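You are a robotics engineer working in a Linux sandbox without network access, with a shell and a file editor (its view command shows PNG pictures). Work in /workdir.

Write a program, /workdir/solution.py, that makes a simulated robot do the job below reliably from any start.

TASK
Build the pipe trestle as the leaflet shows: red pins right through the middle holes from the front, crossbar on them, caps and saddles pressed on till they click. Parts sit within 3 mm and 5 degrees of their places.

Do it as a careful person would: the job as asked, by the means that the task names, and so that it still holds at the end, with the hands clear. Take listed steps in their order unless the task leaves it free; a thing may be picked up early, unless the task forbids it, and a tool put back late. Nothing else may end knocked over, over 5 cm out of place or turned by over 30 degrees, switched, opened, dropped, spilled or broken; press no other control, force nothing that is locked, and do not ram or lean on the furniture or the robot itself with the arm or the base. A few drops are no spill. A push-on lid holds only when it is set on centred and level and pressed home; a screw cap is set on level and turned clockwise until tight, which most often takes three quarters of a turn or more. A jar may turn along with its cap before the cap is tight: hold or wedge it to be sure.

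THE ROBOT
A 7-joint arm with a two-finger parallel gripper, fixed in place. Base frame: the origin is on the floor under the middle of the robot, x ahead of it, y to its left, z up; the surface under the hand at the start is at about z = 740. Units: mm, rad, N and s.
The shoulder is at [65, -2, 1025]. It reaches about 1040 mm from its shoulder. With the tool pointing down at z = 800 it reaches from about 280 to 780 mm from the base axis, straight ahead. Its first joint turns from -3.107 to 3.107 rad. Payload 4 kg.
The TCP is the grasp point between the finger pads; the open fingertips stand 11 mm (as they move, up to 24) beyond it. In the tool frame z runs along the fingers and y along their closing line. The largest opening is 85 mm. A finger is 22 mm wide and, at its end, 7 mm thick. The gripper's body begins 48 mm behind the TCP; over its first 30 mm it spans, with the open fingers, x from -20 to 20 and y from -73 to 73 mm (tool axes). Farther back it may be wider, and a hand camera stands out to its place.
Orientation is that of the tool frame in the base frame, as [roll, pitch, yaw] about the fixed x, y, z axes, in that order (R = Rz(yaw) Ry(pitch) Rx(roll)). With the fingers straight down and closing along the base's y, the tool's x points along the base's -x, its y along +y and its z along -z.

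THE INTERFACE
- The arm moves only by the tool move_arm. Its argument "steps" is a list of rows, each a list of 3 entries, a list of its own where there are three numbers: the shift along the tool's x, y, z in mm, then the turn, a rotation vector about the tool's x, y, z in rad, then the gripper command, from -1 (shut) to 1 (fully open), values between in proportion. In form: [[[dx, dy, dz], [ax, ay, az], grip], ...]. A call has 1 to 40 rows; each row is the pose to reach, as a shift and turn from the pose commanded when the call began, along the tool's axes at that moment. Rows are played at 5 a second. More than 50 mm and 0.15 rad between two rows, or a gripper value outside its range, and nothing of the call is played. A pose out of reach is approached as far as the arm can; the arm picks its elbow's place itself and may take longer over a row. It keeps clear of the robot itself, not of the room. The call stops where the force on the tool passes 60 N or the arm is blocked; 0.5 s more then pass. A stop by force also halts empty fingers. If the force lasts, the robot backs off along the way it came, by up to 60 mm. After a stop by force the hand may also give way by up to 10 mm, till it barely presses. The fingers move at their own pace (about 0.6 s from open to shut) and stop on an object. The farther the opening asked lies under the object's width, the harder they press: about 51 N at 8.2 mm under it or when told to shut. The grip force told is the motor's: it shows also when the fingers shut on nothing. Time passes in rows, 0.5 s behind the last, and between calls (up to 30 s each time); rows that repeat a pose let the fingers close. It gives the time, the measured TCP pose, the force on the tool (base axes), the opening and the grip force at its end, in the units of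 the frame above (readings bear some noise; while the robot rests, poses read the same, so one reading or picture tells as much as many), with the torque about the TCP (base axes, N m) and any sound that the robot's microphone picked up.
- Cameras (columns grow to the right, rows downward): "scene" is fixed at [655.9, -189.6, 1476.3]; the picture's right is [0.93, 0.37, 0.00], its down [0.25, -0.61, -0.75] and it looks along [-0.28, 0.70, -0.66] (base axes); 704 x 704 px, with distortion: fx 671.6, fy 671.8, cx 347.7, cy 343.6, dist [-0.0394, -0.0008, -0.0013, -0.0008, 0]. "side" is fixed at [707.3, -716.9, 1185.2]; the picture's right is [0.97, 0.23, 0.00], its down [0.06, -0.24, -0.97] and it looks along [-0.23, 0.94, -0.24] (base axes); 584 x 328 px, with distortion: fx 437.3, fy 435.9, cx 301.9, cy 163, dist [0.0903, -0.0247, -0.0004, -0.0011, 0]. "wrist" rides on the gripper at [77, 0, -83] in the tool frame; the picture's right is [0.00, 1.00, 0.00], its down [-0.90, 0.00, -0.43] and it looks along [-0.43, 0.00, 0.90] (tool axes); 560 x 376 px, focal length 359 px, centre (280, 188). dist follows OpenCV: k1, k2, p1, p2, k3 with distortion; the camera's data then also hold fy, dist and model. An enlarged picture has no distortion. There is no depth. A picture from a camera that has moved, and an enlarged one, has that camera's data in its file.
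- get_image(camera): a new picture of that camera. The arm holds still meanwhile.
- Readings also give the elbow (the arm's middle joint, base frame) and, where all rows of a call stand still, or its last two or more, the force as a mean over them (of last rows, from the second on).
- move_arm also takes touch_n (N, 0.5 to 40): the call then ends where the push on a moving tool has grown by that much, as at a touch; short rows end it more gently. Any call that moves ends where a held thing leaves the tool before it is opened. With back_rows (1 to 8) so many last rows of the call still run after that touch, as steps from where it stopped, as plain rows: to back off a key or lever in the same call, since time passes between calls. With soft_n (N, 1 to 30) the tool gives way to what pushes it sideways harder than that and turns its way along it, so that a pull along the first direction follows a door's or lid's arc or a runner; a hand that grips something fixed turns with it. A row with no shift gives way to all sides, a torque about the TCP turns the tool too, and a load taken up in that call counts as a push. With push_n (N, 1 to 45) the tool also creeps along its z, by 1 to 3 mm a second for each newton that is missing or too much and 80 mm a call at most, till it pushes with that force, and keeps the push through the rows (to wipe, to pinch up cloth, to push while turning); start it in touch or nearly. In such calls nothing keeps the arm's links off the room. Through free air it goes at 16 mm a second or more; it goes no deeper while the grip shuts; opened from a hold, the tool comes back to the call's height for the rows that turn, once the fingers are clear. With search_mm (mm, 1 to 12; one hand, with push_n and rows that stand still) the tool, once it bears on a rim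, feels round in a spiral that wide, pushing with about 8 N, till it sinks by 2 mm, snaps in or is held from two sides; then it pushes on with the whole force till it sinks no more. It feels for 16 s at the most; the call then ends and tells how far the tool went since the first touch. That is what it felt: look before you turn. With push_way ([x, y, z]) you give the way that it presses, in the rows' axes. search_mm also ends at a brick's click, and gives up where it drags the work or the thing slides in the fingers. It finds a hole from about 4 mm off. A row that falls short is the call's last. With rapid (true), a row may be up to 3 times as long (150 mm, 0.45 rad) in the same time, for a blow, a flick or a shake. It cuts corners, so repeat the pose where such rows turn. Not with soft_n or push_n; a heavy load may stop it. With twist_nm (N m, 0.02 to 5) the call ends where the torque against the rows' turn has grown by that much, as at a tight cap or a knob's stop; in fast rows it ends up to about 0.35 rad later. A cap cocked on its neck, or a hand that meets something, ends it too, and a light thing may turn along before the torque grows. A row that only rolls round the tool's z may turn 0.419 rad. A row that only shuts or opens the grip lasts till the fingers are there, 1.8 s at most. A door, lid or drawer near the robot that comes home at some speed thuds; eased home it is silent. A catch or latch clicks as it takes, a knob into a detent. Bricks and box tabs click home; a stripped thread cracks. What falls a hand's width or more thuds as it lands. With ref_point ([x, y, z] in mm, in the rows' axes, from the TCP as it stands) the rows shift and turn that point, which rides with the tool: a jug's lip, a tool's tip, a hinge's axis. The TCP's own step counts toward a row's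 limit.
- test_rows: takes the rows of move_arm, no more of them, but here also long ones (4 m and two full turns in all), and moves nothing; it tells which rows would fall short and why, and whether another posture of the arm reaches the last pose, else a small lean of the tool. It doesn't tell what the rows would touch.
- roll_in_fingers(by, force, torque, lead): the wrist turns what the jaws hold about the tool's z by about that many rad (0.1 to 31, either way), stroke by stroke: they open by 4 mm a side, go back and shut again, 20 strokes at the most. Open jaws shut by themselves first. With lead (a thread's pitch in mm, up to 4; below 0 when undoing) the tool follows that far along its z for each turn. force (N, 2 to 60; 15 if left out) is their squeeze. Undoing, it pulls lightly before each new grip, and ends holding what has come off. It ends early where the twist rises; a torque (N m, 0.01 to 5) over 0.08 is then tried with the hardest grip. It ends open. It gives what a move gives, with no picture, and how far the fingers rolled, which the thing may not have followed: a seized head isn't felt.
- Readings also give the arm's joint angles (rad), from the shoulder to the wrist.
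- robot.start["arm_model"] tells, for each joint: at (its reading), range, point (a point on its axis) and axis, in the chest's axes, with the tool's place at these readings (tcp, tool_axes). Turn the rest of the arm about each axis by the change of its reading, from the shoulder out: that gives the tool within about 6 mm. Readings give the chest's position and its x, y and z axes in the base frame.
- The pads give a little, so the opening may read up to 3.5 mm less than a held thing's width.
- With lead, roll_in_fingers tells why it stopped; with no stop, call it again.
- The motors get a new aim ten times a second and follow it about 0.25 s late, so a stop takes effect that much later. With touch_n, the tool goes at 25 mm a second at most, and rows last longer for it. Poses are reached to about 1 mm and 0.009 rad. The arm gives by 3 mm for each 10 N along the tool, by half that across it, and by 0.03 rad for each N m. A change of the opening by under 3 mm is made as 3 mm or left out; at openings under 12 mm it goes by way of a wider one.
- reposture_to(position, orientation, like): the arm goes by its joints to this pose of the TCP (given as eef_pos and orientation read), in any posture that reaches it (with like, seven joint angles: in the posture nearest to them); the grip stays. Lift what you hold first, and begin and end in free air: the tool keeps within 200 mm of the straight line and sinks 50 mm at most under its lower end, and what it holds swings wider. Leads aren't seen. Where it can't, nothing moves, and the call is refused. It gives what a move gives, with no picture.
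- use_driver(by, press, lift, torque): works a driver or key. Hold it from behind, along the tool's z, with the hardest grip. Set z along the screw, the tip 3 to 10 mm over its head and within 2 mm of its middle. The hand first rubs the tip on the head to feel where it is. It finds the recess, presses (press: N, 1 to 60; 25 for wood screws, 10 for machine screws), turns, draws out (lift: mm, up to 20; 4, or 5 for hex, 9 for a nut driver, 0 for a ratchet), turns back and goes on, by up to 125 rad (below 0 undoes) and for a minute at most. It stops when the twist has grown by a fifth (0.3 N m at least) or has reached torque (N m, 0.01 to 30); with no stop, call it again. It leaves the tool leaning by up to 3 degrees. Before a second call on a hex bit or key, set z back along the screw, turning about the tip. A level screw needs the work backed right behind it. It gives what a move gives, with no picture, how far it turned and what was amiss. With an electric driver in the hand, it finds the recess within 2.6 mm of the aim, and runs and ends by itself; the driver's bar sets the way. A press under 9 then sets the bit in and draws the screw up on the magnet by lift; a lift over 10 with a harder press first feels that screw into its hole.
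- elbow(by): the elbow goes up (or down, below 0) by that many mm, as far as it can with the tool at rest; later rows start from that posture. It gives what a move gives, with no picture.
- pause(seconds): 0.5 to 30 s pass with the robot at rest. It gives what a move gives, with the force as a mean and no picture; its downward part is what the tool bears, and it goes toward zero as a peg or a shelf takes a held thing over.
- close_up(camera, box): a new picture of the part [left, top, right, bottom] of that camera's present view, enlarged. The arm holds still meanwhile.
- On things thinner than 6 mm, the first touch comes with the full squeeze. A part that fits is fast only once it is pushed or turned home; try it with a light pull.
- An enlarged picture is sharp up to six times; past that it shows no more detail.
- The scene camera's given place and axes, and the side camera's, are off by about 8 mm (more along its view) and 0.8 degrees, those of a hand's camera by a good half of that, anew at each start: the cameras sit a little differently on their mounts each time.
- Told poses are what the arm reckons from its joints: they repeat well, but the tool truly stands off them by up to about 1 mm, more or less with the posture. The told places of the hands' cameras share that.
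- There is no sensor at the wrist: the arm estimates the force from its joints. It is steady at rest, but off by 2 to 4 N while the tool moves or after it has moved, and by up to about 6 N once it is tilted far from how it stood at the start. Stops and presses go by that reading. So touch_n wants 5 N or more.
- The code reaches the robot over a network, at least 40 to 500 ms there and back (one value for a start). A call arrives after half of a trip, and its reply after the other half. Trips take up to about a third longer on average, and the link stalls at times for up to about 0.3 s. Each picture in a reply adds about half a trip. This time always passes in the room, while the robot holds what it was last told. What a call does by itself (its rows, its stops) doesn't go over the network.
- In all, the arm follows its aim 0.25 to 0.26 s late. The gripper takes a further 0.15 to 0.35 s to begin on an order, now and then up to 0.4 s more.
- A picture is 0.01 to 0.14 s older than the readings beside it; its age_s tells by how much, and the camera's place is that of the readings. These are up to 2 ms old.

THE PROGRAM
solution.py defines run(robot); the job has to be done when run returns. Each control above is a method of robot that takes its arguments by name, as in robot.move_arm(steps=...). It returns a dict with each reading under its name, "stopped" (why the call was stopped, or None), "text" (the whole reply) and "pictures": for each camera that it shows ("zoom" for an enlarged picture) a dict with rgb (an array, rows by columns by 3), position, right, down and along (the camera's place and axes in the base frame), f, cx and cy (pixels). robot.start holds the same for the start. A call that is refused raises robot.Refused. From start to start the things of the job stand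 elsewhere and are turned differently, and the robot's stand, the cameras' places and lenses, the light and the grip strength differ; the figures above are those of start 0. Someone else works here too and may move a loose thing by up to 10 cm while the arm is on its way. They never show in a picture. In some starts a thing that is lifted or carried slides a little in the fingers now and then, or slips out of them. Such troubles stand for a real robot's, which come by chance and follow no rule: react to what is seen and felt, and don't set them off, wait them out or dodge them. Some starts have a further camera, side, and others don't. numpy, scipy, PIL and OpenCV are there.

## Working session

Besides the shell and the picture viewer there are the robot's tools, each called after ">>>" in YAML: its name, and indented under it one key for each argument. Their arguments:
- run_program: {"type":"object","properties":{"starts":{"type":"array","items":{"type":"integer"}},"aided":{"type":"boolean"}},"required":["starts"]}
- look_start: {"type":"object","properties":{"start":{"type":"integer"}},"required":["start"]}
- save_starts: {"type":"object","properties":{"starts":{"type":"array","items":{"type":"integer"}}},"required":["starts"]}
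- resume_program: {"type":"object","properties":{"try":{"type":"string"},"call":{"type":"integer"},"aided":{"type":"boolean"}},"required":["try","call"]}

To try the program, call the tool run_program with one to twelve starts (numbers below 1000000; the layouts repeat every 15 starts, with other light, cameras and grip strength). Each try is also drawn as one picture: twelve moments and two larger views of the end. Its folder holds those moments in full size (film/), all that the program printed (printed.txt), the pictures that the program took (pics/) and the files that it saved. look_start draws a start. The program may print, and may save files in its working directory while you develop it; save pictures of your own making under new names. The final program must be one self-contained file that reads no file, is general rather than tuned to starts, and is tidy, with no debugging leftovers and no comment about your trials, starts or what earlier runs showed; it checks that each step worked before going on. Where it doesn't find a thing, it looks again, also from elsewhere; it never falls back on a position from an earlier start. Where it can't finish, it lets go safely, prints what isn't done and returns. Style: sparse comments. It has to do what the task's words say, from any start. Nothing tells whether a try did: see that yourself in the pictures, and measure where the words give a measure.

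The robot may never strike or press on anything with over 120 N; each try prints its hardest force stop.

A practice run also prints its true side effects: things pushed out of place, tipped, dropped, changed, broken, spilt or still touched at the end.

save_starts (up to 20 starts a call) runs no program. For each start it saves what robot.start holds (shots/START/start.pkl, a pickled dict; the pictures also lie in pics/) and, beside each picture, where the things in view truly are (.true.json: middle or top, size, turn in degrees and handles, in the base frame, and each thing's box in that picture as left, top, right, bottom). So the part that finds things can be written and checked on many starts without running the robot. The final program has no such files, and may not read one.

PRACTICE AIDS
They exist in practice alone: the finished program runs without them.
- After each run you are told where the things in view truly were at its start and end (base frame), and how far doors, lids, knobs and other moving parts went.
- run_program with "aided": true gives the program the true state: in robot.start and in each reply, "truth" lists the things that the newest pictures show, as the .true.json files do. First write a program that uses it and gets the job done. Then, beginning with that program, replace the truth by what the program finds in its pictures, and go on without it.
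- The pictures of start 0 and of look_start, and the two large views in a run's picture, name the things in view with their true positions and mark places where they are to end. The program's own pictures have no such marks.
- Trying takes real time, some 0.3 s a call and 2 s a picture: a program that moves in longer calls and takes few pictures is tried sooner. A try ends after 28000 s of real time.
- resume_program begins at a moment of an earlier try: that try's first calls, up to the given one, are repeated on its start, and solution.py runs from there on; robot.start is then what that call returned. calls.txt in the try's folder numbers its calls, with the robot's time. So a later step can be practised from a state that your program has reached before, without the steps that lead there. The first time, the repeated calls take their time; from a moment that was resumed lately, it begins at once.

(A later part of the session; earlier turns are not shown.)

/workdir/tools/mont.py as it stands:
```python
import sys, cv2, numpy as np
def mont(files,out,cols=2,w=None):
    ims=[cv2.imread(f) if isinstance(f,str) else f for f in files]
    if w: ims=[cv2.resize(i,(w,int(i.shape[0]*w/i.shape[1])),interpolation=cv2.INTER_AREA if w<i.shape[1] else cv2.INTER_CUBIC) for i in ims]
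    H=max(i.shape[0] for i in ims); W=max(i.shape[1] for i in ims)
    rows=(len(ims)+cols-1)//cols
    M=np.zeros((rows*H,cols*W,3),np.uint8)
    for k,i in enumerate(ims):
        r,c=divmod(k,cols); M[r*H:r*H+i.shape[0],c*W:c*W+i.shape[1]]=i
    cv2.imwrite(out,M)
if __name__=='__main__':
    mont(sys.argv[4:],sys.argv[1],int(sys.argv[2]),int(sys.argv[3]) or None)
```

>>> run_program:
  starts: [168,169,171,172,173,174,175,176,177,178,179,180]

```text
start 168: the program ran to its end; ended at 500 s after 272 calls; force stops 0; side effects: none; picture: runs/034_start168/film.png
truly, at the start (base frame, mm): trestle foot middle [552.0, 112.0, 767.0], turned -114.0 degrees; sleeved crossbar middle [375.0, 335.0, 758.0], turned -80.0 degrees; trestle post middle [374.0, -17.0, 825.0], turned -109.0 degrees; locking pin middle [404.0, -174.0, 755.0], turned -100.0 degrees; trestle post middle [575.0, 333.0, 825.0], turned 66.0 degrees; locking pin middle [393.0, -233.0, 755.0], turned -100.0 degrees; post cap middle [548.0, -172.0, 750.0], turned -78.0 degrees; pipe saddle middle [649.0, -168.0, 755.0], turned 179.0 degrees; post cap middle [605.0, -249.0, 750.0], turned -72.0 degrees; pipe saddle middle [689.0, -230.0, 755.0], turned -86.0 degrees; leaflet middle [814.0, 35.0, 873.0], turned -81.0 degrees; pin rest middle [395.0, -203.0, 748.0], turned -100.0 degrees
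truly, at the end (base frame, mm): trestle foot middle [552.0, 112.0, 767.0], turned -114.0 degrees; sleeved crossbar middle [552.0, 113.0, 869.0], turned -114.0 degrees; trestle post middle [511.0, 21.0, 837.0], turned -114.0 degrees; locking pin middle [583.0, 209.0, 846.0], turned -114.0 degrees; trestle post middle [593.0, 203.0, 837.0], turned -24.0 degrees; locking pin middle [501.0, 25.0, 846.0], turned -114.0 degrees; post cap middle [593.0, 204.0, 921.0], turned -114.0 degrees; pipe saddle middle [568.0, 145.0, 883.0], turned -114.0 degrees; post cap middle [511.0, 21.0, 921.0], turned -114.0 degrees; pipe saddle middle [538.0, 80.0, 883.0], turned 66.0 degrees; leaflet middle [814.0, 35.0, 873.0], turned -81.0 degrees
truly, parts that move: brown sample box lid flap turns from 90 (shut) to 0 (open) degrees: 0 at the start, 0 to 0 on the way, 0 at the end; brown sample box left lid wing turns from 90 (shut) to 0 (open) degrees: 0 at the start, 0 to 0 on the way, 0 at the end; brown sample box lid turns from 90 (shut) to 0 (open) degrees: 0 at the start, 0 to 0 on the way, 0 at the end; brown sample box right lid wing turns from 90 (shut) to 0 (open) degrees: 0 at the start, 0 to 0 on the way, 0 at the end
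The trestle is built.

start 169: the program ran to its end; ended at 626 s after 332 calls; force stops 0; side effects: none; picture: runs/034_start169/film.png
truly, at the start (base frame, mm): trestle foot middle [451.0, 326.0, 767.0], turned 136.0 degrees; sleeved crossbar middle [227.0, 370.0, 758.0], turned 127.0 degrees; trestle post middle [217.0, 266.0, 825.0], turned -104.0 degrees; locking pin middle [545.0, 99.0, 755.0], turned -72.0 degrees; trestle post middle [283.0, 506.0, 825.0], turned 162.0 degrees; locking pin middle [564.0, 42.0, 755.0], turned -72.0 degrees; post cap middle [648.0, 170.0, 750.0], turned 177.0 degrees; pipe saddle middle [687.0, 231.0, 755.0], turned 55.0 degrees; post cap middle [743.0, 181.0, 750.0], turned -73.0 degrees; pipe saddle middle [782.0, 281.0, 755.0], turned -10.0 degrees
truly, at the end (base frame, mm): trestle foot middle [451.0, 326.0, 767.0], turned 137.0 degrees; sleeved crossbar middle [451.0, 326.0, 869.0], turned -43.0 degrees; trestle post middle [523.0, 257.0, 837.0], turned -133.0 degrees; locking pin middle [532.0, 266.0, 846.0], turned 137.0 degrees; trestle post middle [378.0, 395.0, 837.0], turned 137.0 degrees; locking pin middle [387.0, 403.0, 846.0], turned 136.0 degrees; post cap middle [523.0, 257.0, 921.0], turned -43.0 degrees; pipe saddle middle [477.0, 301.0, 883.0], turned -43.0 degrees; post cap middle [378.0, 395.0, 921.0], turned -134.0 degrees; pipe saddle middle [424.0, 350.0, 883.0], turned 137.0 degrees; leaflet middle [623.0, 521.0, 873.0], turned -47.0 degrees
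truly, parts that move: brown sample box lid flap turns from 90 (shut) to 0 (open) degrees: 0 at the start, 0 to 0 on the way, 0 at the end; brown sample box left lid wing turns from 90 (shut) to 0 (open) degrees: 0 at the start, 0 to 0 on the way, 0 at the end; brown sample box right lid wing turns from 90 (shut) to 0 (open) degrees: 0 at the start, 0 to 0 on the way, 0 at the end; brown sample box lid turns from 90 (shut) to 0 (open) degrees: 0 at the start, 0 to 0 on the way, 0 at the end
left cap: the cap slipped out of the fingers
right cap: the cap slipped out of the fingers
The trestle is built.

start 171: the program ran to its end; ended at 413 s after 214 calls; force stops 0; side effects: none; picture: runs/034_start171/film.png
truly, at the start (base frame, mm): trestle foot middle [391.0, 511.0, 767.0], turned 131.0 degrees; sleeved crossbar middle [285.0, 441.0, 758.0], turned 128.0 degrees; trestle post middle [599.0, 448.0, 825.0], turned -4.0 degrees; locking pin middle [524.0, 213.0, 755.0], turned -21.0 degrees; trestle post middle [255.0, 373.0, 825.0], turned -114.0 degrees; locking pin middle [580.0, 192.0, 755.0], turned -21.0 degrees; post cap middle [617.0, 290.0, 750.0], turned -35.0 degrees; pipe saddle middle [511.0, 345.0, 755.0], turned -129.0 degrees; post cap middle [731.0, 280.0, 750.0], turned -48.0 degrees; pipe saddle middle [690.0, 362.0, 755.0], turned -70.0 degrees
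truly, at the end (base frame, mm): trestle foot middle [391.0, 511.0, 767.0], turned 131.0 degrees; sleeved crossbar middle [285.0, 441.0, 758.0], turned 128.0 degrees; trestle post middle [457.0, 436.0, 837.0], turned 41.0 degrees; locking pin middle [466.0, 443.0, 846.0], turned 132.0 degrees; trestle post middle [31.0, 607.0, 825.0], turned -87.0 degrees; locking pin middle [31.0, 621.0, 834.0], turned -178.0 degrees; post cap middle [617.0, 290.0, 750.0], turned -35.0 degrees; pipe saddle middle [511.0, 345.0, 755.0], turned -129.0 degrees; post cap middle [731.0, 280.0, 750.0], turned -48.0 degrees; pipe saddle middle [690.0, 362.0, 755.0], turned -70.0 degrees
truly, parts that move: brown sample box lid flap turns from 90 (shut) to 0 (open) degrees: 0 at the start, 0 to 0 on the way, 0 at the end; brown sample box lid turns from 90 (shut) to 0 (open) degrees: 0 at the start, 0 to 0 on the way, 0 at the end
right pin: the pin does not sit right
right pin: the hand did not get to its place
right pin: the hand did not get to its place
right pin: the hand did not get to its place
right pin: the hand did not get to its place
right pin: the hand did not get to its place
Stopped: the right pin could not be fitted. Not done: right pin, crossbar, left cap, right cap, left saddle, right saddle

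start 172: the program ran to its end; ended at 551 s after 292 calls; force stops 0; side effects: none; picture: runs/034_start172/film.png
truly, at the start (base frame, mm): trestle foot middle [548.0, 97.0, 767.0], turned 67.0 degrees; sleeved crossbar middle [400.0, 275.0, 758.0], turned -86.0 degrees; trestle post middle [363.0, 107.0, 825.0], turned -19.0 degrees; locking pin middle [402.0, -196.0, 755.0], turned -90.0 degrees; trestle post middle [504.0, 296.0, 825.0], turned 148.0 degrees; locking pin middle [402.0, -256.0, 755.0], turned -90.0 degrees; post cap middle [489.0, -240.0, 750.0], turned -118.0 degrees; pipe saddle middle [594.0, -191.0, 755.0], turned -77.0 degrees; post cap middle [471.0, -336.0, 750.0], turned -98.0 degrees; pipe saddle middle [633.0, -321.0, 755.0], turned -97.0 degrees; pin rest middle [399.0, -226.0, 748.0], turned -90.0 degrees; nut carton middle [460.0, -495.0, 749.0], turned -3.0 degrees; washer carton middle [570.0, -495.0, 749.0], turned -3.0 degrees; leaflet middle [800.0, -62.0, 873.0], turned -94.0 degrees
truly, at the end (base frame, mm): trestle foot middle [548.0, 97.0, 767.0], turned 67.0 degrees; sleeved crossbar middle [548.0, 98.0, 869.0], turned -113.0 degrees; trestle post middle [508.0, 5.0, 837.0], turned -23.0 degrees; locking pin middle [519.0, 1.0, 846.0], turned 66.0 degrees; trestle post middle [588.0, 189.0, 837.0], turned 67.0 degrees; locking pin middle [598.0, 184.0, 846.0], turned 66.0 degrees; post cap middle [508.0, 5.0, 921.0], turned -113.0 degrees; pipe saddle middle [533.0, 65.0, 883.0], turned 67.0 degrees; post cap middle [588.0, 189.0, 921.0], turned -113.0 degrees; pipe saddle middle [562.0, 131.0, 883.0], turned 67.0 degrees
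truly, parts that move: brown sample box lid flap turns from 90 (shut) to 0 (open) degrees: 0 at the start, 0 to 0 on the way, 0 at the end; brown sample box lid turns from 90 (shut) to 0 (open) degrees: 0 at the start, 0 to 0 on the way, 0 at the end; brown sample box right lid wing turns from 90 (shut) to 0 (open) degrees: 0 at the start, 0 to 0 on the way, 0 at the end
The trestle is built.

start 173: the program ran to its end; ended at 765 s after 361 calls; force stops 0; side effects: none; picture: runs/034_start173/film.png
truly, at the start (base frame, mm): trestle foot middle [443.0, 298.0, 767.0], turned 6.0 degrees; sleeved crossbar middle [228.0, 413.0, 758.0], turned -150.0 degrees; trestle post middle [357.0, 552.0, 825.0], turned 101.0 degrees; locking pin middle [474.0, 68.0, 755.0], turned -48.0 degrees; trestle post middle [186.0, 507.0, 825.0], turned -174.0 degrees; locking pin middle [515.0, 23.0, 755.0], turned -48.0 degrees; post cap middle [583.0, 152.0, 750.0], turned 86.0 degrees; pipe saddle middle [688.0, 267.0, 755.0], turned -46.0 degrees; post cap middle [639.0, 236.0, 750.0], turned -19.0 degrees; pipe saddle middle [746.0, 238.0, 755.0], turned -30.0 degrees; leaflet middle [649.0, 559.0, 873.0], turned -59.0 degrees; pin rest middle [492.0, 43.0, 748.0], turned -48.0 degrees
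truly, at the end (base frame, mm): trestle foot middle [443.0, 298.0, 767.0], turned 6.0 degrees; sleeved crossbar middle [443.0, 298.0, 869.0], turned -174.0 degrees; trestle post middle [343.0, 288.0, 837.0], turned 6.0 degrees; locking pin middle [345.0, 277.0, 846.0], turned 5.0 degrees; trestle post middle [542.0, 309.0, 837.0], turned -174.0 degrees; locking pin middle [544.0, 297.0, 846.0], turned 5.0 degrees; post cap middle [343.0, 288.0, 921.0], turned 6.0 degrees; pipe saddle middle [408.0, 295.0, 883.0], turned 6.0 degrees; post cap middle [542.0, 309.0, 921.0], turned -84.0 degrees; pipe saddle middle [479.0, 303.0, 883.0], turned 6.0 degrees; pin rest middle [492.0, 43.0, 748.0], turned -48.0 degrees
truly, parts that move: brown sample box lid flap turns from 90 (shut) to 0 (open) degrees: 0 at the start, 0 to 0 on the way, 0 at the end; brown sample box left lid wing turns from 90 (shut) to 0 (open) degrees: 0 at the start, 0 to 0 on the way, 0 at the end; brown sample box right lid wing turns from 90 (shut) to 0 (open) degrees: 0 at the start, 0 to 0 on the way, 0 at the end
right post: the post slipped out of the fingers
crossbar: the crossbar slipped out of the fingers
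left cap: the cap slipped out of the fingers
The trestle is built.

start 174: the program ran to its end; ended at 574 s after 265 calls; force stops 0; side effects: none; picture: runs/034_start174/film.png
truly, at the start (base frame, mm): trestle foot middle [393.0, 294.0, 767.0], turned 14.0 degrees; sleeved crossbar middle [175.0, 486.0, 758.0], turned 10.0 degrees; trestle post middle [67.0, 594.0, 825.0], turned 74.0 degrees; locking pin middle [509.0, 115.0, 755.0], turned -54.0 degrees; trestle post middle [568.0, 408.0, 825.0], turned 155.0 degrees; locking pin middle [545.0, 67.0, 755.0], turned -54.0 degrees; post cap middle [592.0, 257.0, 750.0], turned -46.0 degrees; pipe saddle middle [687.0, 323.0, 755.0], turned -56.0 degrees; post cap middle [671.0, 227.0, 750.0], turned -10.0 degrees; pipe saddle middle [764.0, 271.0, 755.0], turned -32.0 degrees; leaflet middle [555.0, 614.0, 873.0], turned -43.0 degrees
truly, at the end (base frame, mm): trestle foot middle [393.0, 294.0, 767.0], turned 14.0 degrees; sleeved crossbar middle [393.0, 294.0, 869.0], turned 14.0 degrees; trestle post middle [490.0, 318.0, 837.0], turned 14.0 degrees; locking pin middle [298.0, 260.0, 846.0], turned 13.0 degrees; trestle post middle [296.0, 271.0, 837.0], turned 104.0 degrees; locking pin middle [493.0, 306.0, 846.0], turned 13.0 degrees; post cap middle [296.0, 271.0, 921.0], turned 14.0 degrees; pipe saddle middle [358.0, 286.0, 883.0], turned 13.0 degrees; post cap middle [490.0, 318.0, 921.0], turned -76.0 degrees; pipe saddle middle [428.0, 303.0, 883.0], turned 13.0 degrees; pin rest middle [524.0, 89.0, 748.0], turned -53.0 degrees
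truly, parts that move: brown sample box lid flap turns from 90 (shut) to 0 (open) degrees: 0 at the start, 0 to 0 on the way, 0 at the end; brown sample box lid turns from 90 (shut) to 0 (open) degrees: 0 at the start, 0 to 0 on the way, 0 at the end; brown sample box right lid wing turns from 90 (shut) to 0 (open) degrees: 0 at the start, 0 to 0 on the way, 0 at the end
The trestle is built.

start 175: the program ran to its end; ended at 526 s after 269 calls; force stops 0; side effects: none; picture: runs/034_start175/film.png
truly, at the start (base frame, mm): trestle foot middle [512.0, -19.0, 767.0], turned -90.0 degrees; sleeved crossbar middle [359.0, -70.0, 758.0], turned 118.0 degrees; trestle post middle [568.0, 202.0, 825.0], turned -13.0 degrees; locking pin middle [415.0, -251.0, 755.0], turned -102.0 degrees; trestle post middle [612.0, 270.0, 825.0], turned 151.0 degrees; locking pin middle [403.0, -309.0, 755.0], turned -102.0 degrees; post cap middle [513.0, -293.0, 750.0], turned 118.0 degrees; pipe saddle middle [543.0, -217.0, 755.0], turned -66.0 degrees; post cap middle [459.0, -387.0, 750.0], turned -104.0 degrees; pipe saddle middle [700.0, -355.0, 755.0], turned 34.0 degrees; leaflet middle [751.0, -63.0, 873.0], turned -97.0 degrees; pin rest middle [406.0, -279.0, 748.0], turned -102.0 degrees
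truly, at the end (base frame, mm): trestle foot middle [513.0, -19.0, 767.0], turned -90.0 degrees; sleeved crossbar middle [512.0, -19.0, 869.0], turned 90.0 degrees; trestle post middle [513.0, 81.0, 837.0], turned -90.0 degrees; locking pin middle [501.0, 81.0, 846.0], turned -91.0 degrees; trestle post middle [512.0, -119.0, 837.0], turned 90.0 degrees; locking pin middle [500.0, -119.0, 846.0], turned -90.0 degrees; post cap middle [513.0, 81.0, 921.0], turned 180.0 degrees; pipe saddle middle [513.0, 17.0, 883.0], turned 90.0 degrees; post cap middle [512.0, -119.0, 921.0], turned 0.0 degrees; pipe saddle middle [513.0, -55.0, 883.0], turned 90.0 degrees; leaflet middle [751.0, -63.0, 873.0], turned -97.0 degrees; pin rest middle [406.0, -279.0, 748.0], turned -102.0 degrees
truly, parts that move: brown sample box lid flap turns from 90 (shut) to 0 (open) degrees: 0 at the start, 0 to 0 on the way, 0 at the end; brown sample box left lid wing turns from 90 (shut) to 0 (open) degrees: 0 at the start, 0 to 0 on the way, 0 at the end; brown sample box lid turns from 90 (shut) to 0 (open) degrees: 0 at the start, 0 to 0 on the way, 0 at the end
The trestle is built.

start 176: the program ran to its end; ended at 632 s after 332 calls; force stops 0; side effects: none; picture: runs/034_start176/film.png
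truly, at the start (base frame, mm): trestle foot middle [487.0, 280.0, 767.0], turned 49.0 degrees; sleeved crossbar middle [298.0, 337.0, 758.0], turned -114.0 degrees; trestle post middle [326.0, 583.0, 825.0], turned -135.0 degrees; locking pin middle [501.0, 81.0, 755.0], turned -22.0 degrees; trestle post middle [213.0, 646.0, 825.0], turned -114.0 degrees; locking pin middle [557.0, 58.0, 755.0], turned -22.0 degrees; post cap middle [579.0, 230.0, 750.0], turned 26.0 degrees; pipe saddle middle [685.0, 230.0, 755.0], turned 36.0 degrees; post cap middle [630.0, 10.0, 750.0], turned -71.0 degrees; pipe saddle middle [764.0, 164.0, 755.0], turned -33.0 degrees; pin rest middle [528.0, 66.0, 748.0], turned -22.0 degrees
truly, at the end (base frame, mm): trestle foot middle [487.0, 280.0, 767.0], turned 49.0 degrees; sleeved crossbar middle [487.0, 281.0, 869.0], turned -131.0 degrees; trestle post middle [421.0, 205.0, 837.0], turned -131.0 degrees; locking pin middle [430.0, 197.0, 846.0], turned 48.0 degrees; trestle post middle [552.0, 356.0, 837.0], turned -131.0 degrees; locking pin middle [561.0, 348.0, 846.0], turned 49.0 degrees; post cap middle [421.0, 205.0, 921.0], turned 49.0 degrees; pipe saddle middle [463.0, 254.0, 883.0], turned 50.0 degrees; post cap middle [552.0, 356.0, 921.0], turned -41.0 degrees; pipe saddle middle [510.0, 308.0, 883.0], turned 49.0 degrees; pin rest middle [528.0, 66.0, 748.0], turned -22.0 degrees; leaflet middle [650.0, 508.0, 873.0], turned -45.0 degrees
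truly, parts that move: brown sample box lid flap turns from 90 (shut) to 0 (open) degrees: 0 at the start, 0 to 0 on the way, 0 at the end; brown sample box left lid wing turns from 90 (shut) to 0 (open) degrees: 0 at the start, 0 to 0 on the way, 0 at the end; brown sample box lid turns from 90 (shut) to 0 (open) degrees: 0 at the start, 0 to 0 on the way, 0 at the end; brown sample box right lid wing turns from 90 (shut) to 0 (open) degrees: 0 at the start, 0 to 0 on the way, 0 at the end
crossbar: the crossbar slipped out of the fingers
crossbar: the crossbar slipped out of the fingers
The trestle is built.

start 177: the program ran to its end; ended at 532 s after 269 calls; force stops 0; side effects: none; picture: runs/034_start177/film.png
truly, at the start (base frame, mm): trestle foot middle [471.0, 344.0, 767.0], turned 46.0 degrees; sleeved crossbar middle [241.0, 511.0, 758.0], turned -149.0 degrees; trestle post middle [167.0, 743.0, 825.0], turned 169.0 degrees; locking pin middle [496.0, 189.0, 755.0], turned -52.0 degrees; trestle post middle [381.0, 611.0, 825.0], turned -133.0 degrees; locking pin middle [533.0, 142.0, 755.0], turned -52.0 degrees; post cap middle [586.0, 256.0, 750.0], turned -167.0 degrees; pipe saddle middle [667.0, 352.0, 755.0], turned -78.0 degrees; post cap middle [607.0, 120.0, 750.0], turned -50.0 degrees; pipe saddle middle [719.0, 293.0, 755.0], turned -30.0 degrees; pin rest middle [512.0, 163.0, 748.0], turned -52.0 degrees
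truly, at the end (base frame, mm): trestle foot middle [471.0, 345.0, 767.0], turned 46.0 degrees; sleeved crossbar middle [471.0, 345.0, 869.0], turned -134.0 degrees; trestle post middle [541.0, 416.0, 837.0], turned 136.0 degrees; locking pin middle [409.0, 264.0, 846.0], turned 45.0 degrees; trestle post middle [401.0, 273.0, 837.0], turned -134.0 degrees; locking pin middle [549.0, 407.0, 846.0], turned 45.0 degrees; post cap middle [401.0, 273.0, 921.0], turned -134.0 degrees; pipe saddle middle [446.0, 319.0, 883.0], turned -134.0 degrees; post cap middle [541.0, 416.0, 921.0], turned 45.0 degrees; pipe saddle middle [496.0, 371.0, 883.0], turned 47.0 degrees; pin rest middle [512.0, 163.0, 748.0], turned -52.0 degrees
truly, parts that move: brown sample box lid flap turns from 90 (shut) to 0 (open) degrees: 0 at the start, 0 to 0 on the way, 0 at the end; brown sample box left lid wing turns from 90 (shut) to 0 (open) degrees: 0 at the start, 0 to 0 on the way, 0 at the end; brown sample box lid turns from 90 (shut) to 0 (open) degrees: 0 at the start, 0 to 0 on the way, 0 at the end
The trestle is built.

start 178: the program ran to its end; ended at 1374 s after 655 calls; force stops 0; side effects: none; picture: runs/034_start178/film.png
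truly, at the start (base frame, mm): trestle foot middle [364.0, 304.0, 767.0], turned 131.0 degrees; sleeved crossbar middle [140.0, 507.0, 758.0], turned -52.0 degrees; trestle post middle [303.0, 495.0, 825.0], turned -112.0 degrees; locking pin middle [532.0, 128.0, 755.0], turned -46.0 degrees; trestle post middle [314.0, 639.0, 825.0], turned 123.0 degrees; locking pin middle [573.0, 84.0, 755.0], turned -46.0 degrees; post cap middle [488.0, 314.0, 750.0], turned -68.0 degrees; pipe saddle middle [574.0, 304.0, 755.0], turned -44.0 degrees; post cap middle [597.0, 215.0, 750.0], turned -66.0 degrees; pipe saddle middle [684.0, 211.0, 755.0], turned -9.0 degrees; pin rest middle [550.0, 104.0, 748.0], turned -46.0 degrees; leaflet middle [615.0, 530.0, 873.0], turned -41.0 degrees
truly, at the end (base frame, mm): trestle foot middle [364.0, 304.0, 767.0], turned 131.0 degrees; sleeved crossbar middle [140.0, 507.0, 758.0], turned -52.0 degrees; trestle post middle [180.0, 661.0, 755.0], turned -100.0 degrees; locking pin middle [532.0, 128.0, 755.0], turned -46.0 degrees; trestle post middle [314.0, 639.0, 825.0], turned 123.0 degrees; locking pin middle [573.0, 84.0, 755.0], turned -46.0 degrees; post cap middle [509.0, 343.0, 750.0], turned 12.0 degrees; pipe saddle middle [574.0, 304.0, 755.0], turned -44.0 degrees; post cap middle [597.0, 215.0, 750.0], turned -66.0 degrees; pipe saddle middle [684.0, 211.0, 755.0], turned -9.0 degrees
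truly, parts that move: brown sample box lid flap turns from 90 (shut) to 0 (open) degrees: 0 at the start, 0 to 0 on the way, 0 at the end; brown sample box left lid wing turns from 90 (shut) to 0 (open) degrees: 0 at the start, 0 to 0 on the way, 0 at the end; brown sample box lid turns from 90 (shut) to 0 (open) degrees: 0 at the start, 0 to 0 on the way, 0 at the end
left post: the post slipped out of the fingers
left post: the post slipped out of the fingers
left post: the post is not where it was
left post: the post slipped out of the fingers
left post: the post slipped out of the fingers
Stopped: the left post could not be fitted. Not done: left post, right post, left pin, right pin, crossbar, left cap, right cap, left saddle, right saddle

start 179: the program ran to its end; ended at 489 s after 277 calls; force stops 0; side effects: none; picture: runs/034_start179/film.png
truly, at the start (base frame, mm): trestle foot middle [482.0, -4.0, 767.0], turned 84.0 degrees; sleeved crossbar middle [352.0, 208.0, 758.0], turned -104.0 degrees; trestle post middle [584.0, -154.0, 825.0], turned 88.0 degrees; locking pin middle [363.0, -282.0, 755.0], turned -84.0 degrees; trestle post middle [602.0, -40.0, 825.0], turned -133.0 degrees; locking pin middle [369.0, -342.0, 755.0], turned -84.0 degrees; post cap middle [518.0, -252.0, 750.0], turned -102.0 degrees; pipe saddle middle [589.0, -264.0, 755.0], turned -116.0 degrees; post cap middle [500.0, -368.0, 750.0], turned -92.0 degrees; pipe saddle middle [676.0, -367.0, 755.0], turned -157.0 degrees; pin rest middle [362.0, -312.0, 748.0], turned -84.0 degrees; nut carton middle [460.0, -545.0, 749.0], turned -3.0 degrees; washer carton middle [570.0, -545.0, 749.0], turned -3.0 degrees; leaflet middle [793.0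, -28.0, 873.0], turned -107.0 degrees
truly, at the end (base frame, mm): trestle foot middle [482.0, -4.0, 767.0], turned 84.0 degrees; sleeved crossbar middle [482.0, -4.0, 869.0], turned -96.0 degrees; trestle post middle [471.0, -103.0, 837.0], turned 84.0 degrees; locking pin middle [483.0, -105.0, 846.0], turned 83.0 degrees; trestle post middle [492.0, 95.0, 837.0], turned -96.0 degrees; locking pin middle [504.0, 94.0, 846.0], turned 84.0 degrees; post cap middle [471.0, -103.0, 921.0], turned -96.0 degrees; pipe saddle middle [477.0, -40.0, 883.0], turned 84.0 degrees; post cap middle [492.0, 95.0, 921.0], turned -96.0 degrees; pipe saddle middle [485.0, 32.0, 883.0], turned -96.0 degrees; leaflet middle [793.0, -28.0, 873.0], turned -107.0 degrees
truly, parts that move: brown sample box lid flap turns from 90 (shut) to 0 (open) degrees: 0 at the start, 0 to 0 on the way, 0 at the end; brown sample box left lid wing turns from 90 (shut) to 0 (open) degrees: 0 at the start, 0 to 0 on the way, 0 at the end; brown sample box lid turns from 90 (shut) to 0 (open) degrees: 0 at the start, 0 to 0 on the way, 0 at the end; brown sample box right lid wing turns from 90 (shut) to 0 (open) degrees: 0 at the start, 0 to 0 on the way, 0 at the end
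The trestle is built.

start 180: the program ran to its end; ended at 589 s after 304 calls; force stops 0; side effects: none; picture: runs/034_start180/film.png
truly, at the start (base frame, mm): trestle foot middle [503.0, 413.0, 767.0], turned -131.0 degrees; sleeved crossbar middle [372.0, 602.0, 758.0], turned -73.0 degrees; trestle post middle [349.0, 409.0, 825.0], turned -137.0 degrees; locking pin middle [552.0, 274.0, 755.0], turned -59.0 degrees; trestle post middle [191.0, 669.0, 825.0], turned -108.0 degrees; locking pin middle [582.0, 223.0, 755.0], turned -59.0 degrees; post cap middle [592.0, 366.0, 750.0], turned -29.0 degrees; pipe saddle middle [667.0, 394.0, 755.0], turned -46.0 degrees; post cap middle [674.0, 313.0, 750.0], turned 116.0 degrees; pipe saddle middle [756.0, 399.0, 755.0], turned -146.0 degrees; pin rest middle [564.0, 247.0, 748.0], turned -59.0 degrees
truly, at the end (base frame, mm): trestle foot middle [503.0, 413.0, 767.0], turned -131.0 degrees; sleeved crossbar middle [504.0, 414.0, 869.0], turned -131.0 degrees; trestle post middle [569.0, 489.0, 837.0], turned -131.0 degrees; locking pin middle [560.0, 497.0, 846.0], turned -131.0 degrees; trestle post middle [438.0, 337.0, 837.0], turned -131.0 degrees; locking pin middle [429.0, 346.0, 846.0], turned -131.0 degrees; post cap middle [569.0, 489.0, 921.0], turned -41.0 degrees; pipe saddle middle [528.0, 440.0, 883.0], turned -131.0 degrees; post cap middle [438.0, 337.0, 921.0], turned 139.0 degrees; pipe saddle middle [481.0, 386.0, 883.0], turned -131.0 degrees; pin rest middle [564.0, 247.0, 748.0], turned -59.0 degrees
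truly, parts that move: brown sample box left lid wing turns from 90 (shut) to 0 (open) degrees: 0 at the start, 0 to 0 on the way, 0 at the end; brown sample box lid flap turns from 90 (shut) to 0 (open) degrees: 0 at the start, 0 to 0 on the way, 0 at the end; brown sample box lid turns from 90 (shut) to 0 (open) degrees: 0 at the start, 0 to 0 on the way, 0 at the end; brown sample box right lid wing turns from 90 (shut) to 0 (open) degrees: 0 at the start, 0 to 0 on the way, 0 at the end
The trestle is built.
```

```bash
cd /workdir && grep -v "hold swung\|hold sunk\|views \|search \|thing \|blotch" runs/034_start171/log.txt | awk '/plan right pin/{p=1} p' | cut -c1-215 | uniq | head -95
```

```text
[119] plan right pin cost 119.39 rests 0 direct True w 18 [ 0. -4.  0.] lean 7.50 side 0.99
[120]   mv t=225 22 [574.9 233.  926.6] err [-2.1 -0.2  0.3] [-4.  4. -3.] F [0. 0. 0.] w 34.50 j3,7 -0.03 1.19   
[121]   mv t=228 11 [570.1 172.3 844.9] err [-2.4 -1.3  1.5] [-7.  8.  5.] F [1. 1. 2.] w 34.50 j3,7 0.10 0.84   
[122]   mv t=230 4 [572.5 173.7 842.9] err [-0.   0.1 -0.5] [-2.  1. -6.] F [ 1. -0.  2.] w 34.50 j3,7 0.10 0.83   
[123] fit#32 pin (579.0 192.2 755.0) yaw -20.6 tilt 0.0 sc 0.88 ev 41 
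[123] fit#33 pin (579.0 192.2 755.0) yaw -20.6 tilt 0.0 sc 0.88 ev 41 
[124]   mv t=231 2 [571.9 171.6 823.4] err [ 0.7 -0.  -0.2] [-2.  1. -6.] F [ 1. -2.  1.] w 34.50 j3,7 0.10 0.83   
[125]   mv t=234 4 [569.8 165.9 773.7] err [ 0.9  0.4 -0.3] [-2.  1. -6.] F [ 1. -1.  3.] w 34.50 j3,7 0.09 0.83 {'touch_n': 10}  
[126]   mv t=235 4 [569.9 165.8 774. ] err [ 1.   0.3 -0. ] [-2.  1. -6.] F [ 1. -1.  3.] w 34.50 j3,7 0.09 0.83   
[127]   mv t=237 4 [568.9 165.  774.2] err [ 0.9 -0.3  0.1] [-2.  1. -3.] F [ 0. -1.  2.] w 34.50 j3,7 0.09 0.83   
[128] fit#34 pin (578.9 192.0 755.0) yaw -20.6 tilt 0.0 sc 0.86 ev 40 
[128] fit#35 pin (578.9 192.0 755.0) yaw -20.6 tilt 0.0 sc 0.88 ev 41 
[129]   mv t=239 3 [568.8 165.  774.2] err [-0.1 -0.5  0.2] [-2.  1.  3.] F [ 0. -1.  2.] w 17.50 j3,7 0.09 0.83   
[130]   mv t=240 4 [568.5 165.3 814.4] err [-0.4 -0.2  0.4] [-2.  1.  3.] F [2. 1. 1.] w 17.50 j3,7 0.09 0.83   
[131]   mv t=243 11 [494.8 297.6 822.6] err [-0.2 -0.9 -0.2] [ 2. -5.  1.] F [-1.  1.  1.] w 17.50 j3,7 -0.19 1.39   
[132]   mv t=248 22 [311.1 422.4 977.8] err [-1.8 -0.5 -0.9] [ 2. -1.  2.] F [ 1. -2.  2.] w 17.50 j3,7 -0.65 2.37   
[133]   mv t=251 11 [343.9 587.1 977.6] err [-2.2 -0.8 -1.1] [-2. -7. -1.] F [-0. -0.  1.] w 17.50 j3,7 -0.62 2.56   
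[134] fit#36 post (325.9 584.7 837.0) yaw 131.0 tilt 0.0 sc 0.95 ev 60 
[134] fit#37 post (325.9 584.7 837.0) yaw 131.0 tilt 0.0 sc 0.95 ev 60 
[134] fit#38 post (325.9 584.7 837.0) yaw 131.0 tilt 0.0 sc 0.95 ev 60 
[136]   mv t=256 13 [408.5 653.4 864.3] err [-2.  -0.3 -1.5] [ 1. -4.  1.] F [ 0. -0.  1.] w 17.50 j3,7 -0.23 2.80   
[137] fit#39 pin (384.5 636.8 845.6) yaw 131.4 tilt 11.4 sc 0.92 ev 24 
[137] hold chosen pin shift [-0.06 -0.39 -0.29] turn [0. 0. 0.] sc 0.54 ev 3
[138]   mv t=258 4 [401.8 647.3 864.2] err [-1.6 -0.8 -1.4] [ 1. -4.  1.] F [-1.  1.  1.] w 17.50 j3,7 -0.23 2.79   
[139]   mv t=260 4 [403.1 648.5 866.6] err [-1.7 -0.4 -0.7] [ 1. -4.  1.] F [1. 0. 1.] w 17.50 j3,7 -0.23 2.79   
[140]   mv t=261 4 [403.1 648.4 865.3] err [-0.4  0.7  0.4] [ 1. -4.  1.] F [-1.  1.  1.] w 17.50 j3,7 -0.23 2.79   
[142]   mv t=264 7 [390.8 636.9 866.3] err [0.2 0.  0.7] [ 1. -4.  1.] F [ 0. -0.  2.] w 17.50 j3,7 -0.23 2.78 {'touch_n': 9}  
[143] stage 12 -1
[143] stage picture 40
[144]   mv t=266 6 [381.  628.2 866.1] err [ 0.2 -0.1  0.5] [ 1. -4.  1.] F [0. 1. 1.] w 17.50 j3,7 -0.24 2.77 {'touch_n': 9}  
[145] stage 25 0
[145] stage picture 41
[146]   mv t=268 7 [369.5 618.3 865.9] err [-0.  -0.1  0.3] [ 1. -4.  1.] F [ 1. -0.  0.] w 17.50 j3,7 -0.24 2.76 {'touch_n': 9}  
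[147] stage 40 0
[147] stage picture 42
[148]   mv t=270 5 [362.6 612.8 866.2] err [-0.2  0.3  0.6] [ 1. -4.  1.] F [ 1. -0.  0.] w 17.50 j3,7 -0.24 2.75 {'touch_n': 8}  
[148] left right pin -3.86 [ 3.11  2.31 -0.58] F [ 1.2 -0.1  0.2]
[149]   mv t=272 3 [362.6 612.9 866.4] err [-0.2  0.4  0.8] [ 1. -4.  1.] F [ 1. -0.  0.] w 29.50 j3,7 -0.24 2.75   
[150]   mv t=274 6 [364.1 601.9 910.4] err [ 0.3 -0.3  0.3] [ 0. -0.  0.] F [-1.  0.  1.] w 29.50 j3,7 -0.26 2.75   
[151]   mv t=276 5 [417.3 610.4 901.3] err [-0.4  0.3  0.1] [ 0.  0. -0.] F [-0. -1.  1.] w 29.50 j3,7 -0.27 2.82   
[152] fit#43 pin (338.6 597.3 844.7) yaw 130.5 tilt 0.2 sc 0.99 ev 37 
[152] !! misfit right pin short 6.81 aside 2.52 askew 0.79 score 0.99 clicked False
[153]   mv t=281 22 [393.9 622.2 976.8] err [-0.1 -0.3  0.6] [-2. -6.  4.] F [-0. -0.  0.] w 0.00 j3,7 0.09 0.95   
[154]   mv t=285 19 [376.9 630.4 898.4] err [-0.6 -0.1 -0. ] [-0. -3.  1.] F [ 0. -1.  2.] w 0.00 j3,7 0.31 -0.32   
[155]   mv t=288 8 [381.2 633.2 864.4] err [ 0.4 -0.2  0.7] [-0. -3.  1.] F [-0. -1.  3.] w 0.00 j3,7 0.30 -0.31 {'touch_n': 10}  
[156]   mv t=289 4 [381.1 633.2 864.5] err [ 0.3 -0.2  0.8] [-0. -3.  1.] F [-0. -1.  3.] w 0.00 j3,7 0.30 -0.31   
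[157]   mv t=291 4 [380.6 633.8 863.6] err [0.  0.3 0.7] [-0. -3.  1.] F [ 0. -2.  3.] w 0.00 j3,7 0.30 -0.31   
[158]   mv t=293 7 [371.8 625.4 865.9] err [2.9 2.5 2.2] [ 9. -9.  1.] F [ 1. -0.  0.] w 0.00 j3,7 0.30 -0.31 {'touch_n': 8} stopped in row 7: the force on the tool changed by as much as was asked; the commanded pos
[158] pushed right pin clicks 0 F [ 1.2 -0.1  0.2]
[159]   mv t=294 3 [380.8 632.6 864.1] err [-0.  -0.8  0.4] [ 1. -1.  1.] F [ 1. -1.  1.] w 0.00 j3,7 0.30 -0.32   
[160]   mv t=296 4 [377.2 629.7 899.2] err [-0.3 -0.8  0.8] [ 1. -1.  1.] F [0. 1. 1.] w 0.00 j3,7 0.30 -0.32   
[161]   mv t=299 14 [306.7 653.7 902.1] err [ 0.  -0.6  0.5] [-3.  2.  3.] F [0. 1. 2.] w 0.00 j3,7 0.28 -0.44   
[162] fit#44 pin (335.1 592.7 846.7) yaw 131.7 tilt 0.1 sc 0.31 ev -13 
[162] !! misfit right pin short 1.14 aside 0.41 askew 0.43 score 0.31 clicked False
[162] !! trouble right pin the pin does not sit right
[163]   mv t=306 25 [345.7 568.3 970.5] err [ 0.2 -0.1  0.1] [-2. -0. -0.] F [-0.  0.  2.] w 85.20 j3,7 0.55 -2.08   
[166]   mv t=311 18 [345.2 569.4 970.8] err [-0.2 -0.6  0.3] [-6. -1.  2.] F [ 0. -1.  1.] w 85.20 j3,7 0.12 -0.71   
[168]   mv t=316 18 [310.5 585.7 971.1] err [-0.5 -0.3  0.6] [-4.  0. -2.] F [ 0. -1.  1.] w 85.20 j3,7 -0.25 0.66   
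[170]   mv t=320 18 [310.1 585.1 970.2] err [ 0.3  0.1 -0.2] [-1.  4.  2.] F [ 1. -1.  1.] w 85.20 j3,7 -0.51 2.10   
[171] fit#45 leaflet (712.8 535.7 872.5) yaw -42.7 tilt 60.0 sc 0.98 ev 26 
[171] fit#46 crossbar (284.2 439.7 758.0) yaw 127.5 tilt 0.0 sc 0.75 ev 302 
[173]   mv t=326 7 [ 293.6  557.9 1073.8] err [ 0.1 -0.4  1. ] [-6. -2.  2.] F [0. 0. 1.] w 85.20 j3,7 -0.36 1.94   
[175]   mv t=331 23 [ 331.1  584.3 1079.2] err [ 0.4 -0.1  0.5] [-3. -0.  1.] F [-1.  0.  1.] w 85.20 j3,7 0.02 0.01   
[177]   mv t=337 23 [ 334.9  538.9 1073.4] err [ 0.  -0.3  0.6] [ 1.  2. -2.] F [ 1. -0.  2.] w 85.20 j3,7 0.42 -1.91   
[178] in place? pin (333.4 592.1 847.5) yaw 132.6 tilt 12.9 sc 0.82 ev 57 short -0.57 aside 1.86 askew 0.23
[178] study#1 pin [355. 610. 847.] -> pin (333.4 592.1 847.5) yaw 132.6 tilt 12.9 sc 0.82 ev 57 
[178] plan right pin cost inf rests 12 direct True w 18 [ 0. -4.  0.] lean 167.09 side -1.00
[178] awkward pin [  0. -10.   0.] cost 48.12 askew 0.12
[179]   mv t=347 22 [351.6 619.4 989.1] err [-0.3 -0.6  0.1] [-1.  4. -1.] F [-1.  0.  1.] w 34.80 j3,7 0.16 -0.37   
[180]   mv t=349 5 [351.7 619.1 933.1] err [-0.2 -0.9 -0.1] [-1.  1.  1.] F [0. 1. 2.] w 34.80 j3,7 0.16 -0.38   
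[181] fit#47 pin (333.7 593.0 847.5) yaw 131.9 tilt 12.9 sc 0.81 ev 33 
[181] fit#48 pin (333.7 593.0 847.5) yaw 131.9 tilt 12.9 sc 0.81 ev 33 
[182]   mv t=350 2 [354.3 619.8 913.3] err [-0.1 -0.2  0. ] [-1.  1.  3.] F [ 0. -1.  2.] w 34.80 j3,7 0.16 -0.39   
[183]   mv t=353 4 [359.1 618.  863.5] err [-0.2 -0.3 -0. ] [-1.  1.  3.] F [-1.  0.  3.] w 34.80 j3,7 0.15 -0.39 {'touch_n': 10}  
[184]   mv t=354 4 [359.1 617.9 863.9] err [-0.2 -0.4  0.4] [-1.  1.  3.] F [-1.  0.  3.] w 34.80 j3,7 0.15 -0.39   
[185] fit#49 pin (333.7 593.1 847.5) yaw 132.2 tilt 12.9 sc 0.83 ev 34 
[185] fit#50 pin (333.4 593.6 847.5) yaw 131.4 tilt 12.9 sc 0.80 ev 32 
[186]   mv t=356 3 [359.  618.1 863.9] err [-0.3 -0.2  0.4] [1. 2. 3.] F [-1.  1.  3.] w 18.00 j3,7 0.15 -0.39   
[187]   mv t=358 4 [355.6 619.6 898.5] err [-0.3  0.1  0.2] [ 2. -3.  3.] F [ 2.  0. -3.] w 18.00 j3,7 0.15 -0.39   
[188]   mv t=363 22 [ 28.1 667.4 850. ] err [-0.3  3.3 10.2] [ 6.  4. -1.] F [-0.  2. 11.] w 17.50 j3,7 -0.00 0.00   
[189]   mv t=365 4 [ 28.1 671.7 846.8] err [-0.3  7.6 33.4] [ 3.  6. -5.] F [-1.  1. 38.] w 17.50 j3,7 -0.01 0.00   
[191]   mv t=369 5 [ 28.1 668.5 833.7] err [-0.3  4.4 20.3] [-4.  1. -0.] F [ 1. -1. 27.] w 17.20 j3,7 -0.01 -0.00   stops so far: 1
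[192]   mv t=370 5 [ 29.4 658.8 856. ] err [  1.   -4.1 -22.3] [ 5. -3. -2.] F [-1.  0. -1.] w 17.20 j3,7 -0.02 -0.01   stops so far: 1
[192] !! trouble right pin the hand did not get to its place
[193]   mv t=372 5 [ 28.7 666.4 833.6] err [ 0.3  2.3 20.2] [-17.  -0.  -2.] F [ 1. -3. 25.] w 17.20 j3,7 -0.02 -0.01   stops so far: 1
[194]   mv t=374 5 [ 27.9 667.6 833. ] err [-0.5  3.5 19.6] [-13.   1.   1.] F [ 2. -2. 48.] w 17.20 j3,7 -0.02 -0.01   stops so far: 1
[195]   mv t=376 5 [ 28.2 655.1 837.5] err [ -0.   -7.3 -40.2] [30. -2. -1.] F [-1.  0. -2.] w 17.20 j3,7 -0.02 -0.02   stops so far: 1
[195] !! trouble right pin the hand did not get to its place
[196]   mv t=377 4 [ 27.3 667.7 833.6] err [-1.1  3.6 20.2] [-18.   1.   7.] F [ 0. -2. 24.] w 17.20 j3,7 -0.03 -0.00   stops so far: 1
[198]   mv t=381 5 [ 28.2 666.1 833.3] err [-0.2  2.  19.9] [-19.  -1.   1.] F [ 0. -2. 26.] w 17.20 j3,7 -0.03 -0.01   stops so far: 2
[199]   mv t=383 5 [ 28.3 658.1 856.1] err [ -0.1  -3.  -21.9] [21. -0.  1.] F [-0. -1. -2.] w 17.20 j3,7 -0.04 -0.02   stops so far: 2
[199] !! trouble right pin the hand did not get to its place
[200]   mv t=385 5 [ 28.2 666.3 833.5] err [-0.2  2.2 20.1] [-15.  -0.   1.] F [-1. -2. 25.] w 17.20 j3,7 -0.04 -0.02   stops so far: 2
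[201]   mv t=386 5 [ 28.3 667.4 832.8] err [-0.1  3.3 19.4] [-20.  -3.   1.] F [-1. -4. 46.] w 17.20 j3,7 -0.04 -0.02   stops so far: 2
[202]   mv t=388 5 [ 29.  655.7 837.9] err [  0.5  -6.8 -39.6] [32. -0. -0.] F [ 0. -0. -2.] w 17.20 j3,7 -0.04 -0.02   stops so far: 2
```

```bash
cd /workdir && python3 tools/mont.py tmp/m.png 2 560 runs/034_start171/fit043.jpg runs/034_start171/fit044.jpg; grep -v "  mv \|hold swung\|hold sunk\|views \|search \|thing \|blotch" runs/034_start178/log.txt | cut -c1-170 | uniq | awk '!/fit#/ || /post/' | head -90
```

```text
[39] mount 10 [ 1.35  3.37 -6.64] [0.22 0.12 0.04] foot (363.3 304.2 767.0) yaw 131.3 tilt 0.0 sc 0.91 ev 988
[39] mount 17 [ 1.42  2.91 -6.42] [0.1  0.12 0.02] foot (363.3 304.2 767.0) yaw 131.3 tilt 0.0 sc 0.92 ev 1267
[39] plan left post cost 6.03 rests 0 direct True w 30 [  0.   0. 140.] lean 0.00 side 0.00
[42] fit#2 post (302.7 494.8 825.0) yaw 68.3 tilt 0.0 sc 1.00 ev 82 
[42] fit#3 post (302.7 494.8 825.0) yaw 68.3 tilt 0.0 sc 1.00 ev 82 
[46] fit#4 post (302.8 494.6 825.0) yaw 68.3 tilt 0.0 sc 0.99 ev 100 
[46] fit#5 post (302.8 494.6 825.0) yaw 68.3 tilt 0.0 sc 0.99 ev 100 
[51] !! trouble left post the post slipped out of the fingers
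[68] study#1 post [510. 283. 755.] -> post (510.3 282.5 755.0) yaw 50.3 tilt 90.0 sc 0.84 ev 202 
[68] plan left post cost inf rests 48 direct True w 30 [  0.   0. 140.] lean 37.50 side -0.61
[68] awkward post [  0.   0. 105.] cost 36.50 askew 0.00
[71] fit#14 post (510.3 282.5 755.0) yaw 50.1 tilt 90.0 sc 0.88 ev 74 
[71] fit#15 post (510.3 282.5 755.0) yaw 50.1 tilt 90.0 sc 0.88 ev 74 
[75] fit#16 post (510.4 282.5 755.0) yaw 50.3 tilt 90.0 sc 0.87 ev 53 
[75] fit#17 post (510.4 282.5 755.0) yaw 50.3 tilt 90.0 sc 0.86 ev 52 
[80] !! trouble left post the post slipped out of the fingers
[95] study#2 post [367. 311. 767.] -> post (367.4 311.1 767.0) yaw 82.4 tilt 90.0 sc 0.81 ev 185 
[95] plan left post cost inf rests 48 direct True w 30 [  0.   0. 140.] lean 37.50 side -0.61
[95] awkward post [  0.   0. 105.] cost 18.24 askew 0.00
[98] fit#26 post (366.9 311.0 767.0) yaw 82.2 tilt 90.0 sc 0.78 ev 57 
[98] fit#27 post (366.9 311.0 767.0) yaw 82.2 tilt 90.0 sc 0.78 ev 57 
[102] fit#28 post (367.2 311.0 767.0) yaw 82.2 tilt 90.0 sc 0.85 ev 48 
[102] fit#29 post (367.2 311.0 767.0) yaw 82.2 tilt 90.0 sc 0.84 ev 48 
[107] fit#30 post (179.8 660.4 798.9) yaw 169.4 tilt 89.9 sc 0.98 ev 56 
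[107] hold chosen post shift [-0.07 -0.22  0.41] turn [0. 0. 0.] sc 0.37 ev -9
[120] study#3 post [180. 660. 755.] -> post (179.9 660.4 755.0) yaw 169.4 tilt 90.0 sc 0.92 ev 260 
[120] plan left post cost inf rests 48 direct True w 30 [  0.   0. 140.] lean 37.50 side -0.61
[120] awkward post [  0.   0. 140.] cost 10.41 askew 0.00
[124] fit#31 post (179.0 660.5 755.0) yaw 169.2 tilt 90.0 sc 0.11 ev -50 
[124] fit#32 post (175.0 666.3 755.0) yaw 170.5 tilt 90.0 sc 0.26 ev -28 
[124] !! trouble left post the post is not where it was
[133] fit#35 post (313.5 638.3 825.0) yaw 32.8 tilt 0.0 sc 0.87 ev 196 
[140] study#4 post [149. 713. 755.] -> post (149.0 712.6 755.0) yaw 170.4 tilt 90.0 sc 0.97 ev 266 
[140] plan left post cost inf rests 48 direct True w 30 [  0.   0. 140.] lean 37.50 side -0.61
[140] awkward post [  0.   0. 105.] cost 19.20 askew 0.00
[144] fit#36 post (148.6 712.7 755.0) yaw 170.5 tilt 90.0 sc 0.93 ev 84 
[144] fit#37 post (148.6 712.7 755.0) yaw 170.5 tilt 90.0 sc 0.93 ev 84 
[151] fit#38 post (148.9 712.8 755.0) yaw 170.4 tilt 90.0 sc 0.88 ev 50 
[151] fit#39 post (148.9 712.8 755.0) yaw 170.4 tilt 90.0 sc 0.89 ev 51 
[155] fit#40 post (179.9 659.4 799.0) yaw 169.3 tilt 90.3 sc 0.94 ev 48 
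[155] hold chosen post shift [ 0.01 -0.21  0.51] turn [0. 0. 0.] sc 0.44 ev -1
[168] study#5 post [180. 660. 755.] -> post (179.9 660.4 755.0) yaw 170.0 tilt 90.0 sc 0.88 ev 237 
[168] plan left post cost inf rests 48 direct True w 30 [  0.   0. 140.] lean 37.50 side -0.61
[168] awkward post [  0.   0. 105.] cost 11.75 askew 0.00
[171] fit#41 post (180.0 660.7 755.0) yaw 170.0 tilt 90.0 sc 0.93 ev 85 
[171] fit#42 post (180.0 660.7 755.0) yaw 170.0 tilt 90.0 sc 0.93 ev 85 
[176] fit#43 post (180.1 660.8 755.0) yaw 170.0 tilt 90.0 sc 0.83 ev 48 
[176] fit#44 post (180.1 660.8 755.0) yaw 170.0 tilt 90.0 sc 0.82 ev 47 
[180] fit#45 post (180.0 660.3 799.2) yaw 169.7 tilt 90.0 sc 0.98 ev 57 
[180] hold chosen post shift [-0.02 -0.13  0.5 ] turn [0. 0. 0.] sc 0.38 ev -8
[191] study#6 post [180. 660. 755.] -> post (180.3 660.3 755.0) yaw 169.6 tilt 90.0 sc 0.93 ev 263 
[191] plan left post cost inf rests 48 direct True w 30 [  0.   0. 140.] lean 37.50 side -0.61
[191] awkward post [  0.   0. 105.] cost 11.75 askew 0.00
[196] fit#46 post (180.3 660.2 755.0) yaw 169.7 tilt 90.0 sc 0.95 ev 88 
[196] fit#47 post (180.3 660.2 755.0) yaw 169.7 tilt 90.0 sc 0.95 ev 88 
[201] fit#48 post (180.1 660.1 755.0) yaw 169.6 tilt 90.0 sc 0.82 ev 46 
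[201] fit#49 post (180.1 660.1 755.0) yaw 169.6 tilt 90.0 sc 0.82 ev 47 
[205] fit#50 post (179.9 660.4 799.3) yaw 169.6 tilt 89.9 sc 0.91 ev 49 
[205] hold chosen post shift [ 0.03 -0.2   0.27] turn [0. 0. 0.] sc 0.40 ev -5
[216] study#7 post [180. 660. 755.] -> post (180.1 660.3 755.0) yaw 169.7 tilt 90.0 sc 0.88 ev 238 
[216] plan left post cost inf rests 48 direct True w 30 [  0.   0. 140.] lean 37.50 side -0.61
[216] awkward post [  0.   0. 105.] cost 11.75 askew 0.00
[219] fit#51 post (180.2 660.5 755.0) yaw 169.7 tilt 90.0 sc 0.97 ev 90 
[219] fit#52 post (180.2 660.5 755.0) yaw 169.7 tilt 90.0 sc 0.97 ev 90 
[225] fit#53 post (180.2 660.3 755.0) yaw 169.6 tilt 90.0 sc 0.84 ev 49 
[225] fit#54 post (180.2 660.3 755.0) yaw 169.6 tilt 90.0 sc 0.85 ev 50 
[229] fit#55 post (179.5 659.5 799.6) yaw 169.6 tilt 90.2 sc 0.84 ev 42 
[229] hold chosen post shift [-0.05 -0.18  0.03] turn [0. 0. 0.] sc 0.43 ev -2
[240] study#8 post [180. 660. 755.] -> post (180.3 659.3 756.2) yaw 169.7 tilt 90.1 sc 0.90 ev 174 
[240] plan left post cost inf rests 48 direct True w 30 [  0.   0. 140.] lean 37.38 side -0.61
[240] awkward post [  0.   0. 105.] cost 12.38 askew 0.00
[244] fit#56 post (180.2 659.9 756.2) yaw 169.7 tilt 90.1 sc 0.82 ev 65 
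[244] fit#57 post (180.2 659.9 756.2) yaw 169.7 tilt 90.1 sc 0.82 ev 65 
[251] fit#58 post (180.4 659.8 756.2) yaw 169.7 tilt 90.1 sc 0.59 ev 17 
[251] fit#59 post (180.4 659.8 756.2) yaw 169.7 tilt 90.1 sc 0.58 ev 16 
[255] fit#60 post (180.1 660.7 799.0) yaw 169.6 tilt 90.3 sc 0.93 ev 53 
[255] hold chosen post shift [-0.04 -0.09  1.55] turn [0. 0. 0.] sc 0.40 ev -5
[267] study#9 post [180. 660. 755.] -> post (179.7 660.7 755.0) yaw 169.5 tilt 90.0 sc 0.88 ev 234 
[267] plan left post cost inf rests 48 direct True w 30 [  0.   0. 140.] lean 37.50 side -0.61
[267] awkward post [  0.   0. 105.] cost 11.75 askew 0.00
[271] fit#61 post (179.6 660.7 755.0) yaw 169.7 tilt 90.0 sc 0.96 ev 88 
[271] fit#62 post (179.6 660.7 755.0) yaw 169.7 tilt 90.0 sc 0.96 ev 88 
[276] fit#63 post (179.6 660.8 755.0) yaw 169.6 tilt 90.0 sc 0.77 ev 39 
[276] fit#64 post (179.6 660.8 755.0) yaw 169.6 tilt 90.0 sc 0.78 ev 41 
[280] fit#65 post (180.0 659.9 799.4) yaw 169.5 tilt 89.9 sc 0.96 ev 56 
[280] hold chosen post shift [ 0.   -0.18  0.48] turn [0. 0. 0.] sc 0.37 ev -9
[292] study#10 post [180. 660. 755.] -> post (179.8 660.3 755.0) yaw 169.4 tilt 90.0 sc 0.90 ev 242 
[292] plan left post cost inf rests 48 direct True w 30 [  0.   0. 140.] lean 37.50 side -0.61
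[292] awkward post [  0.   0. 105.] cost 11.75 askew 0.00
[296] fit#66 post (179.4 660.1 755.0) yaw 169.5 tilt 90.0 sc 0.94 ev 85 
```

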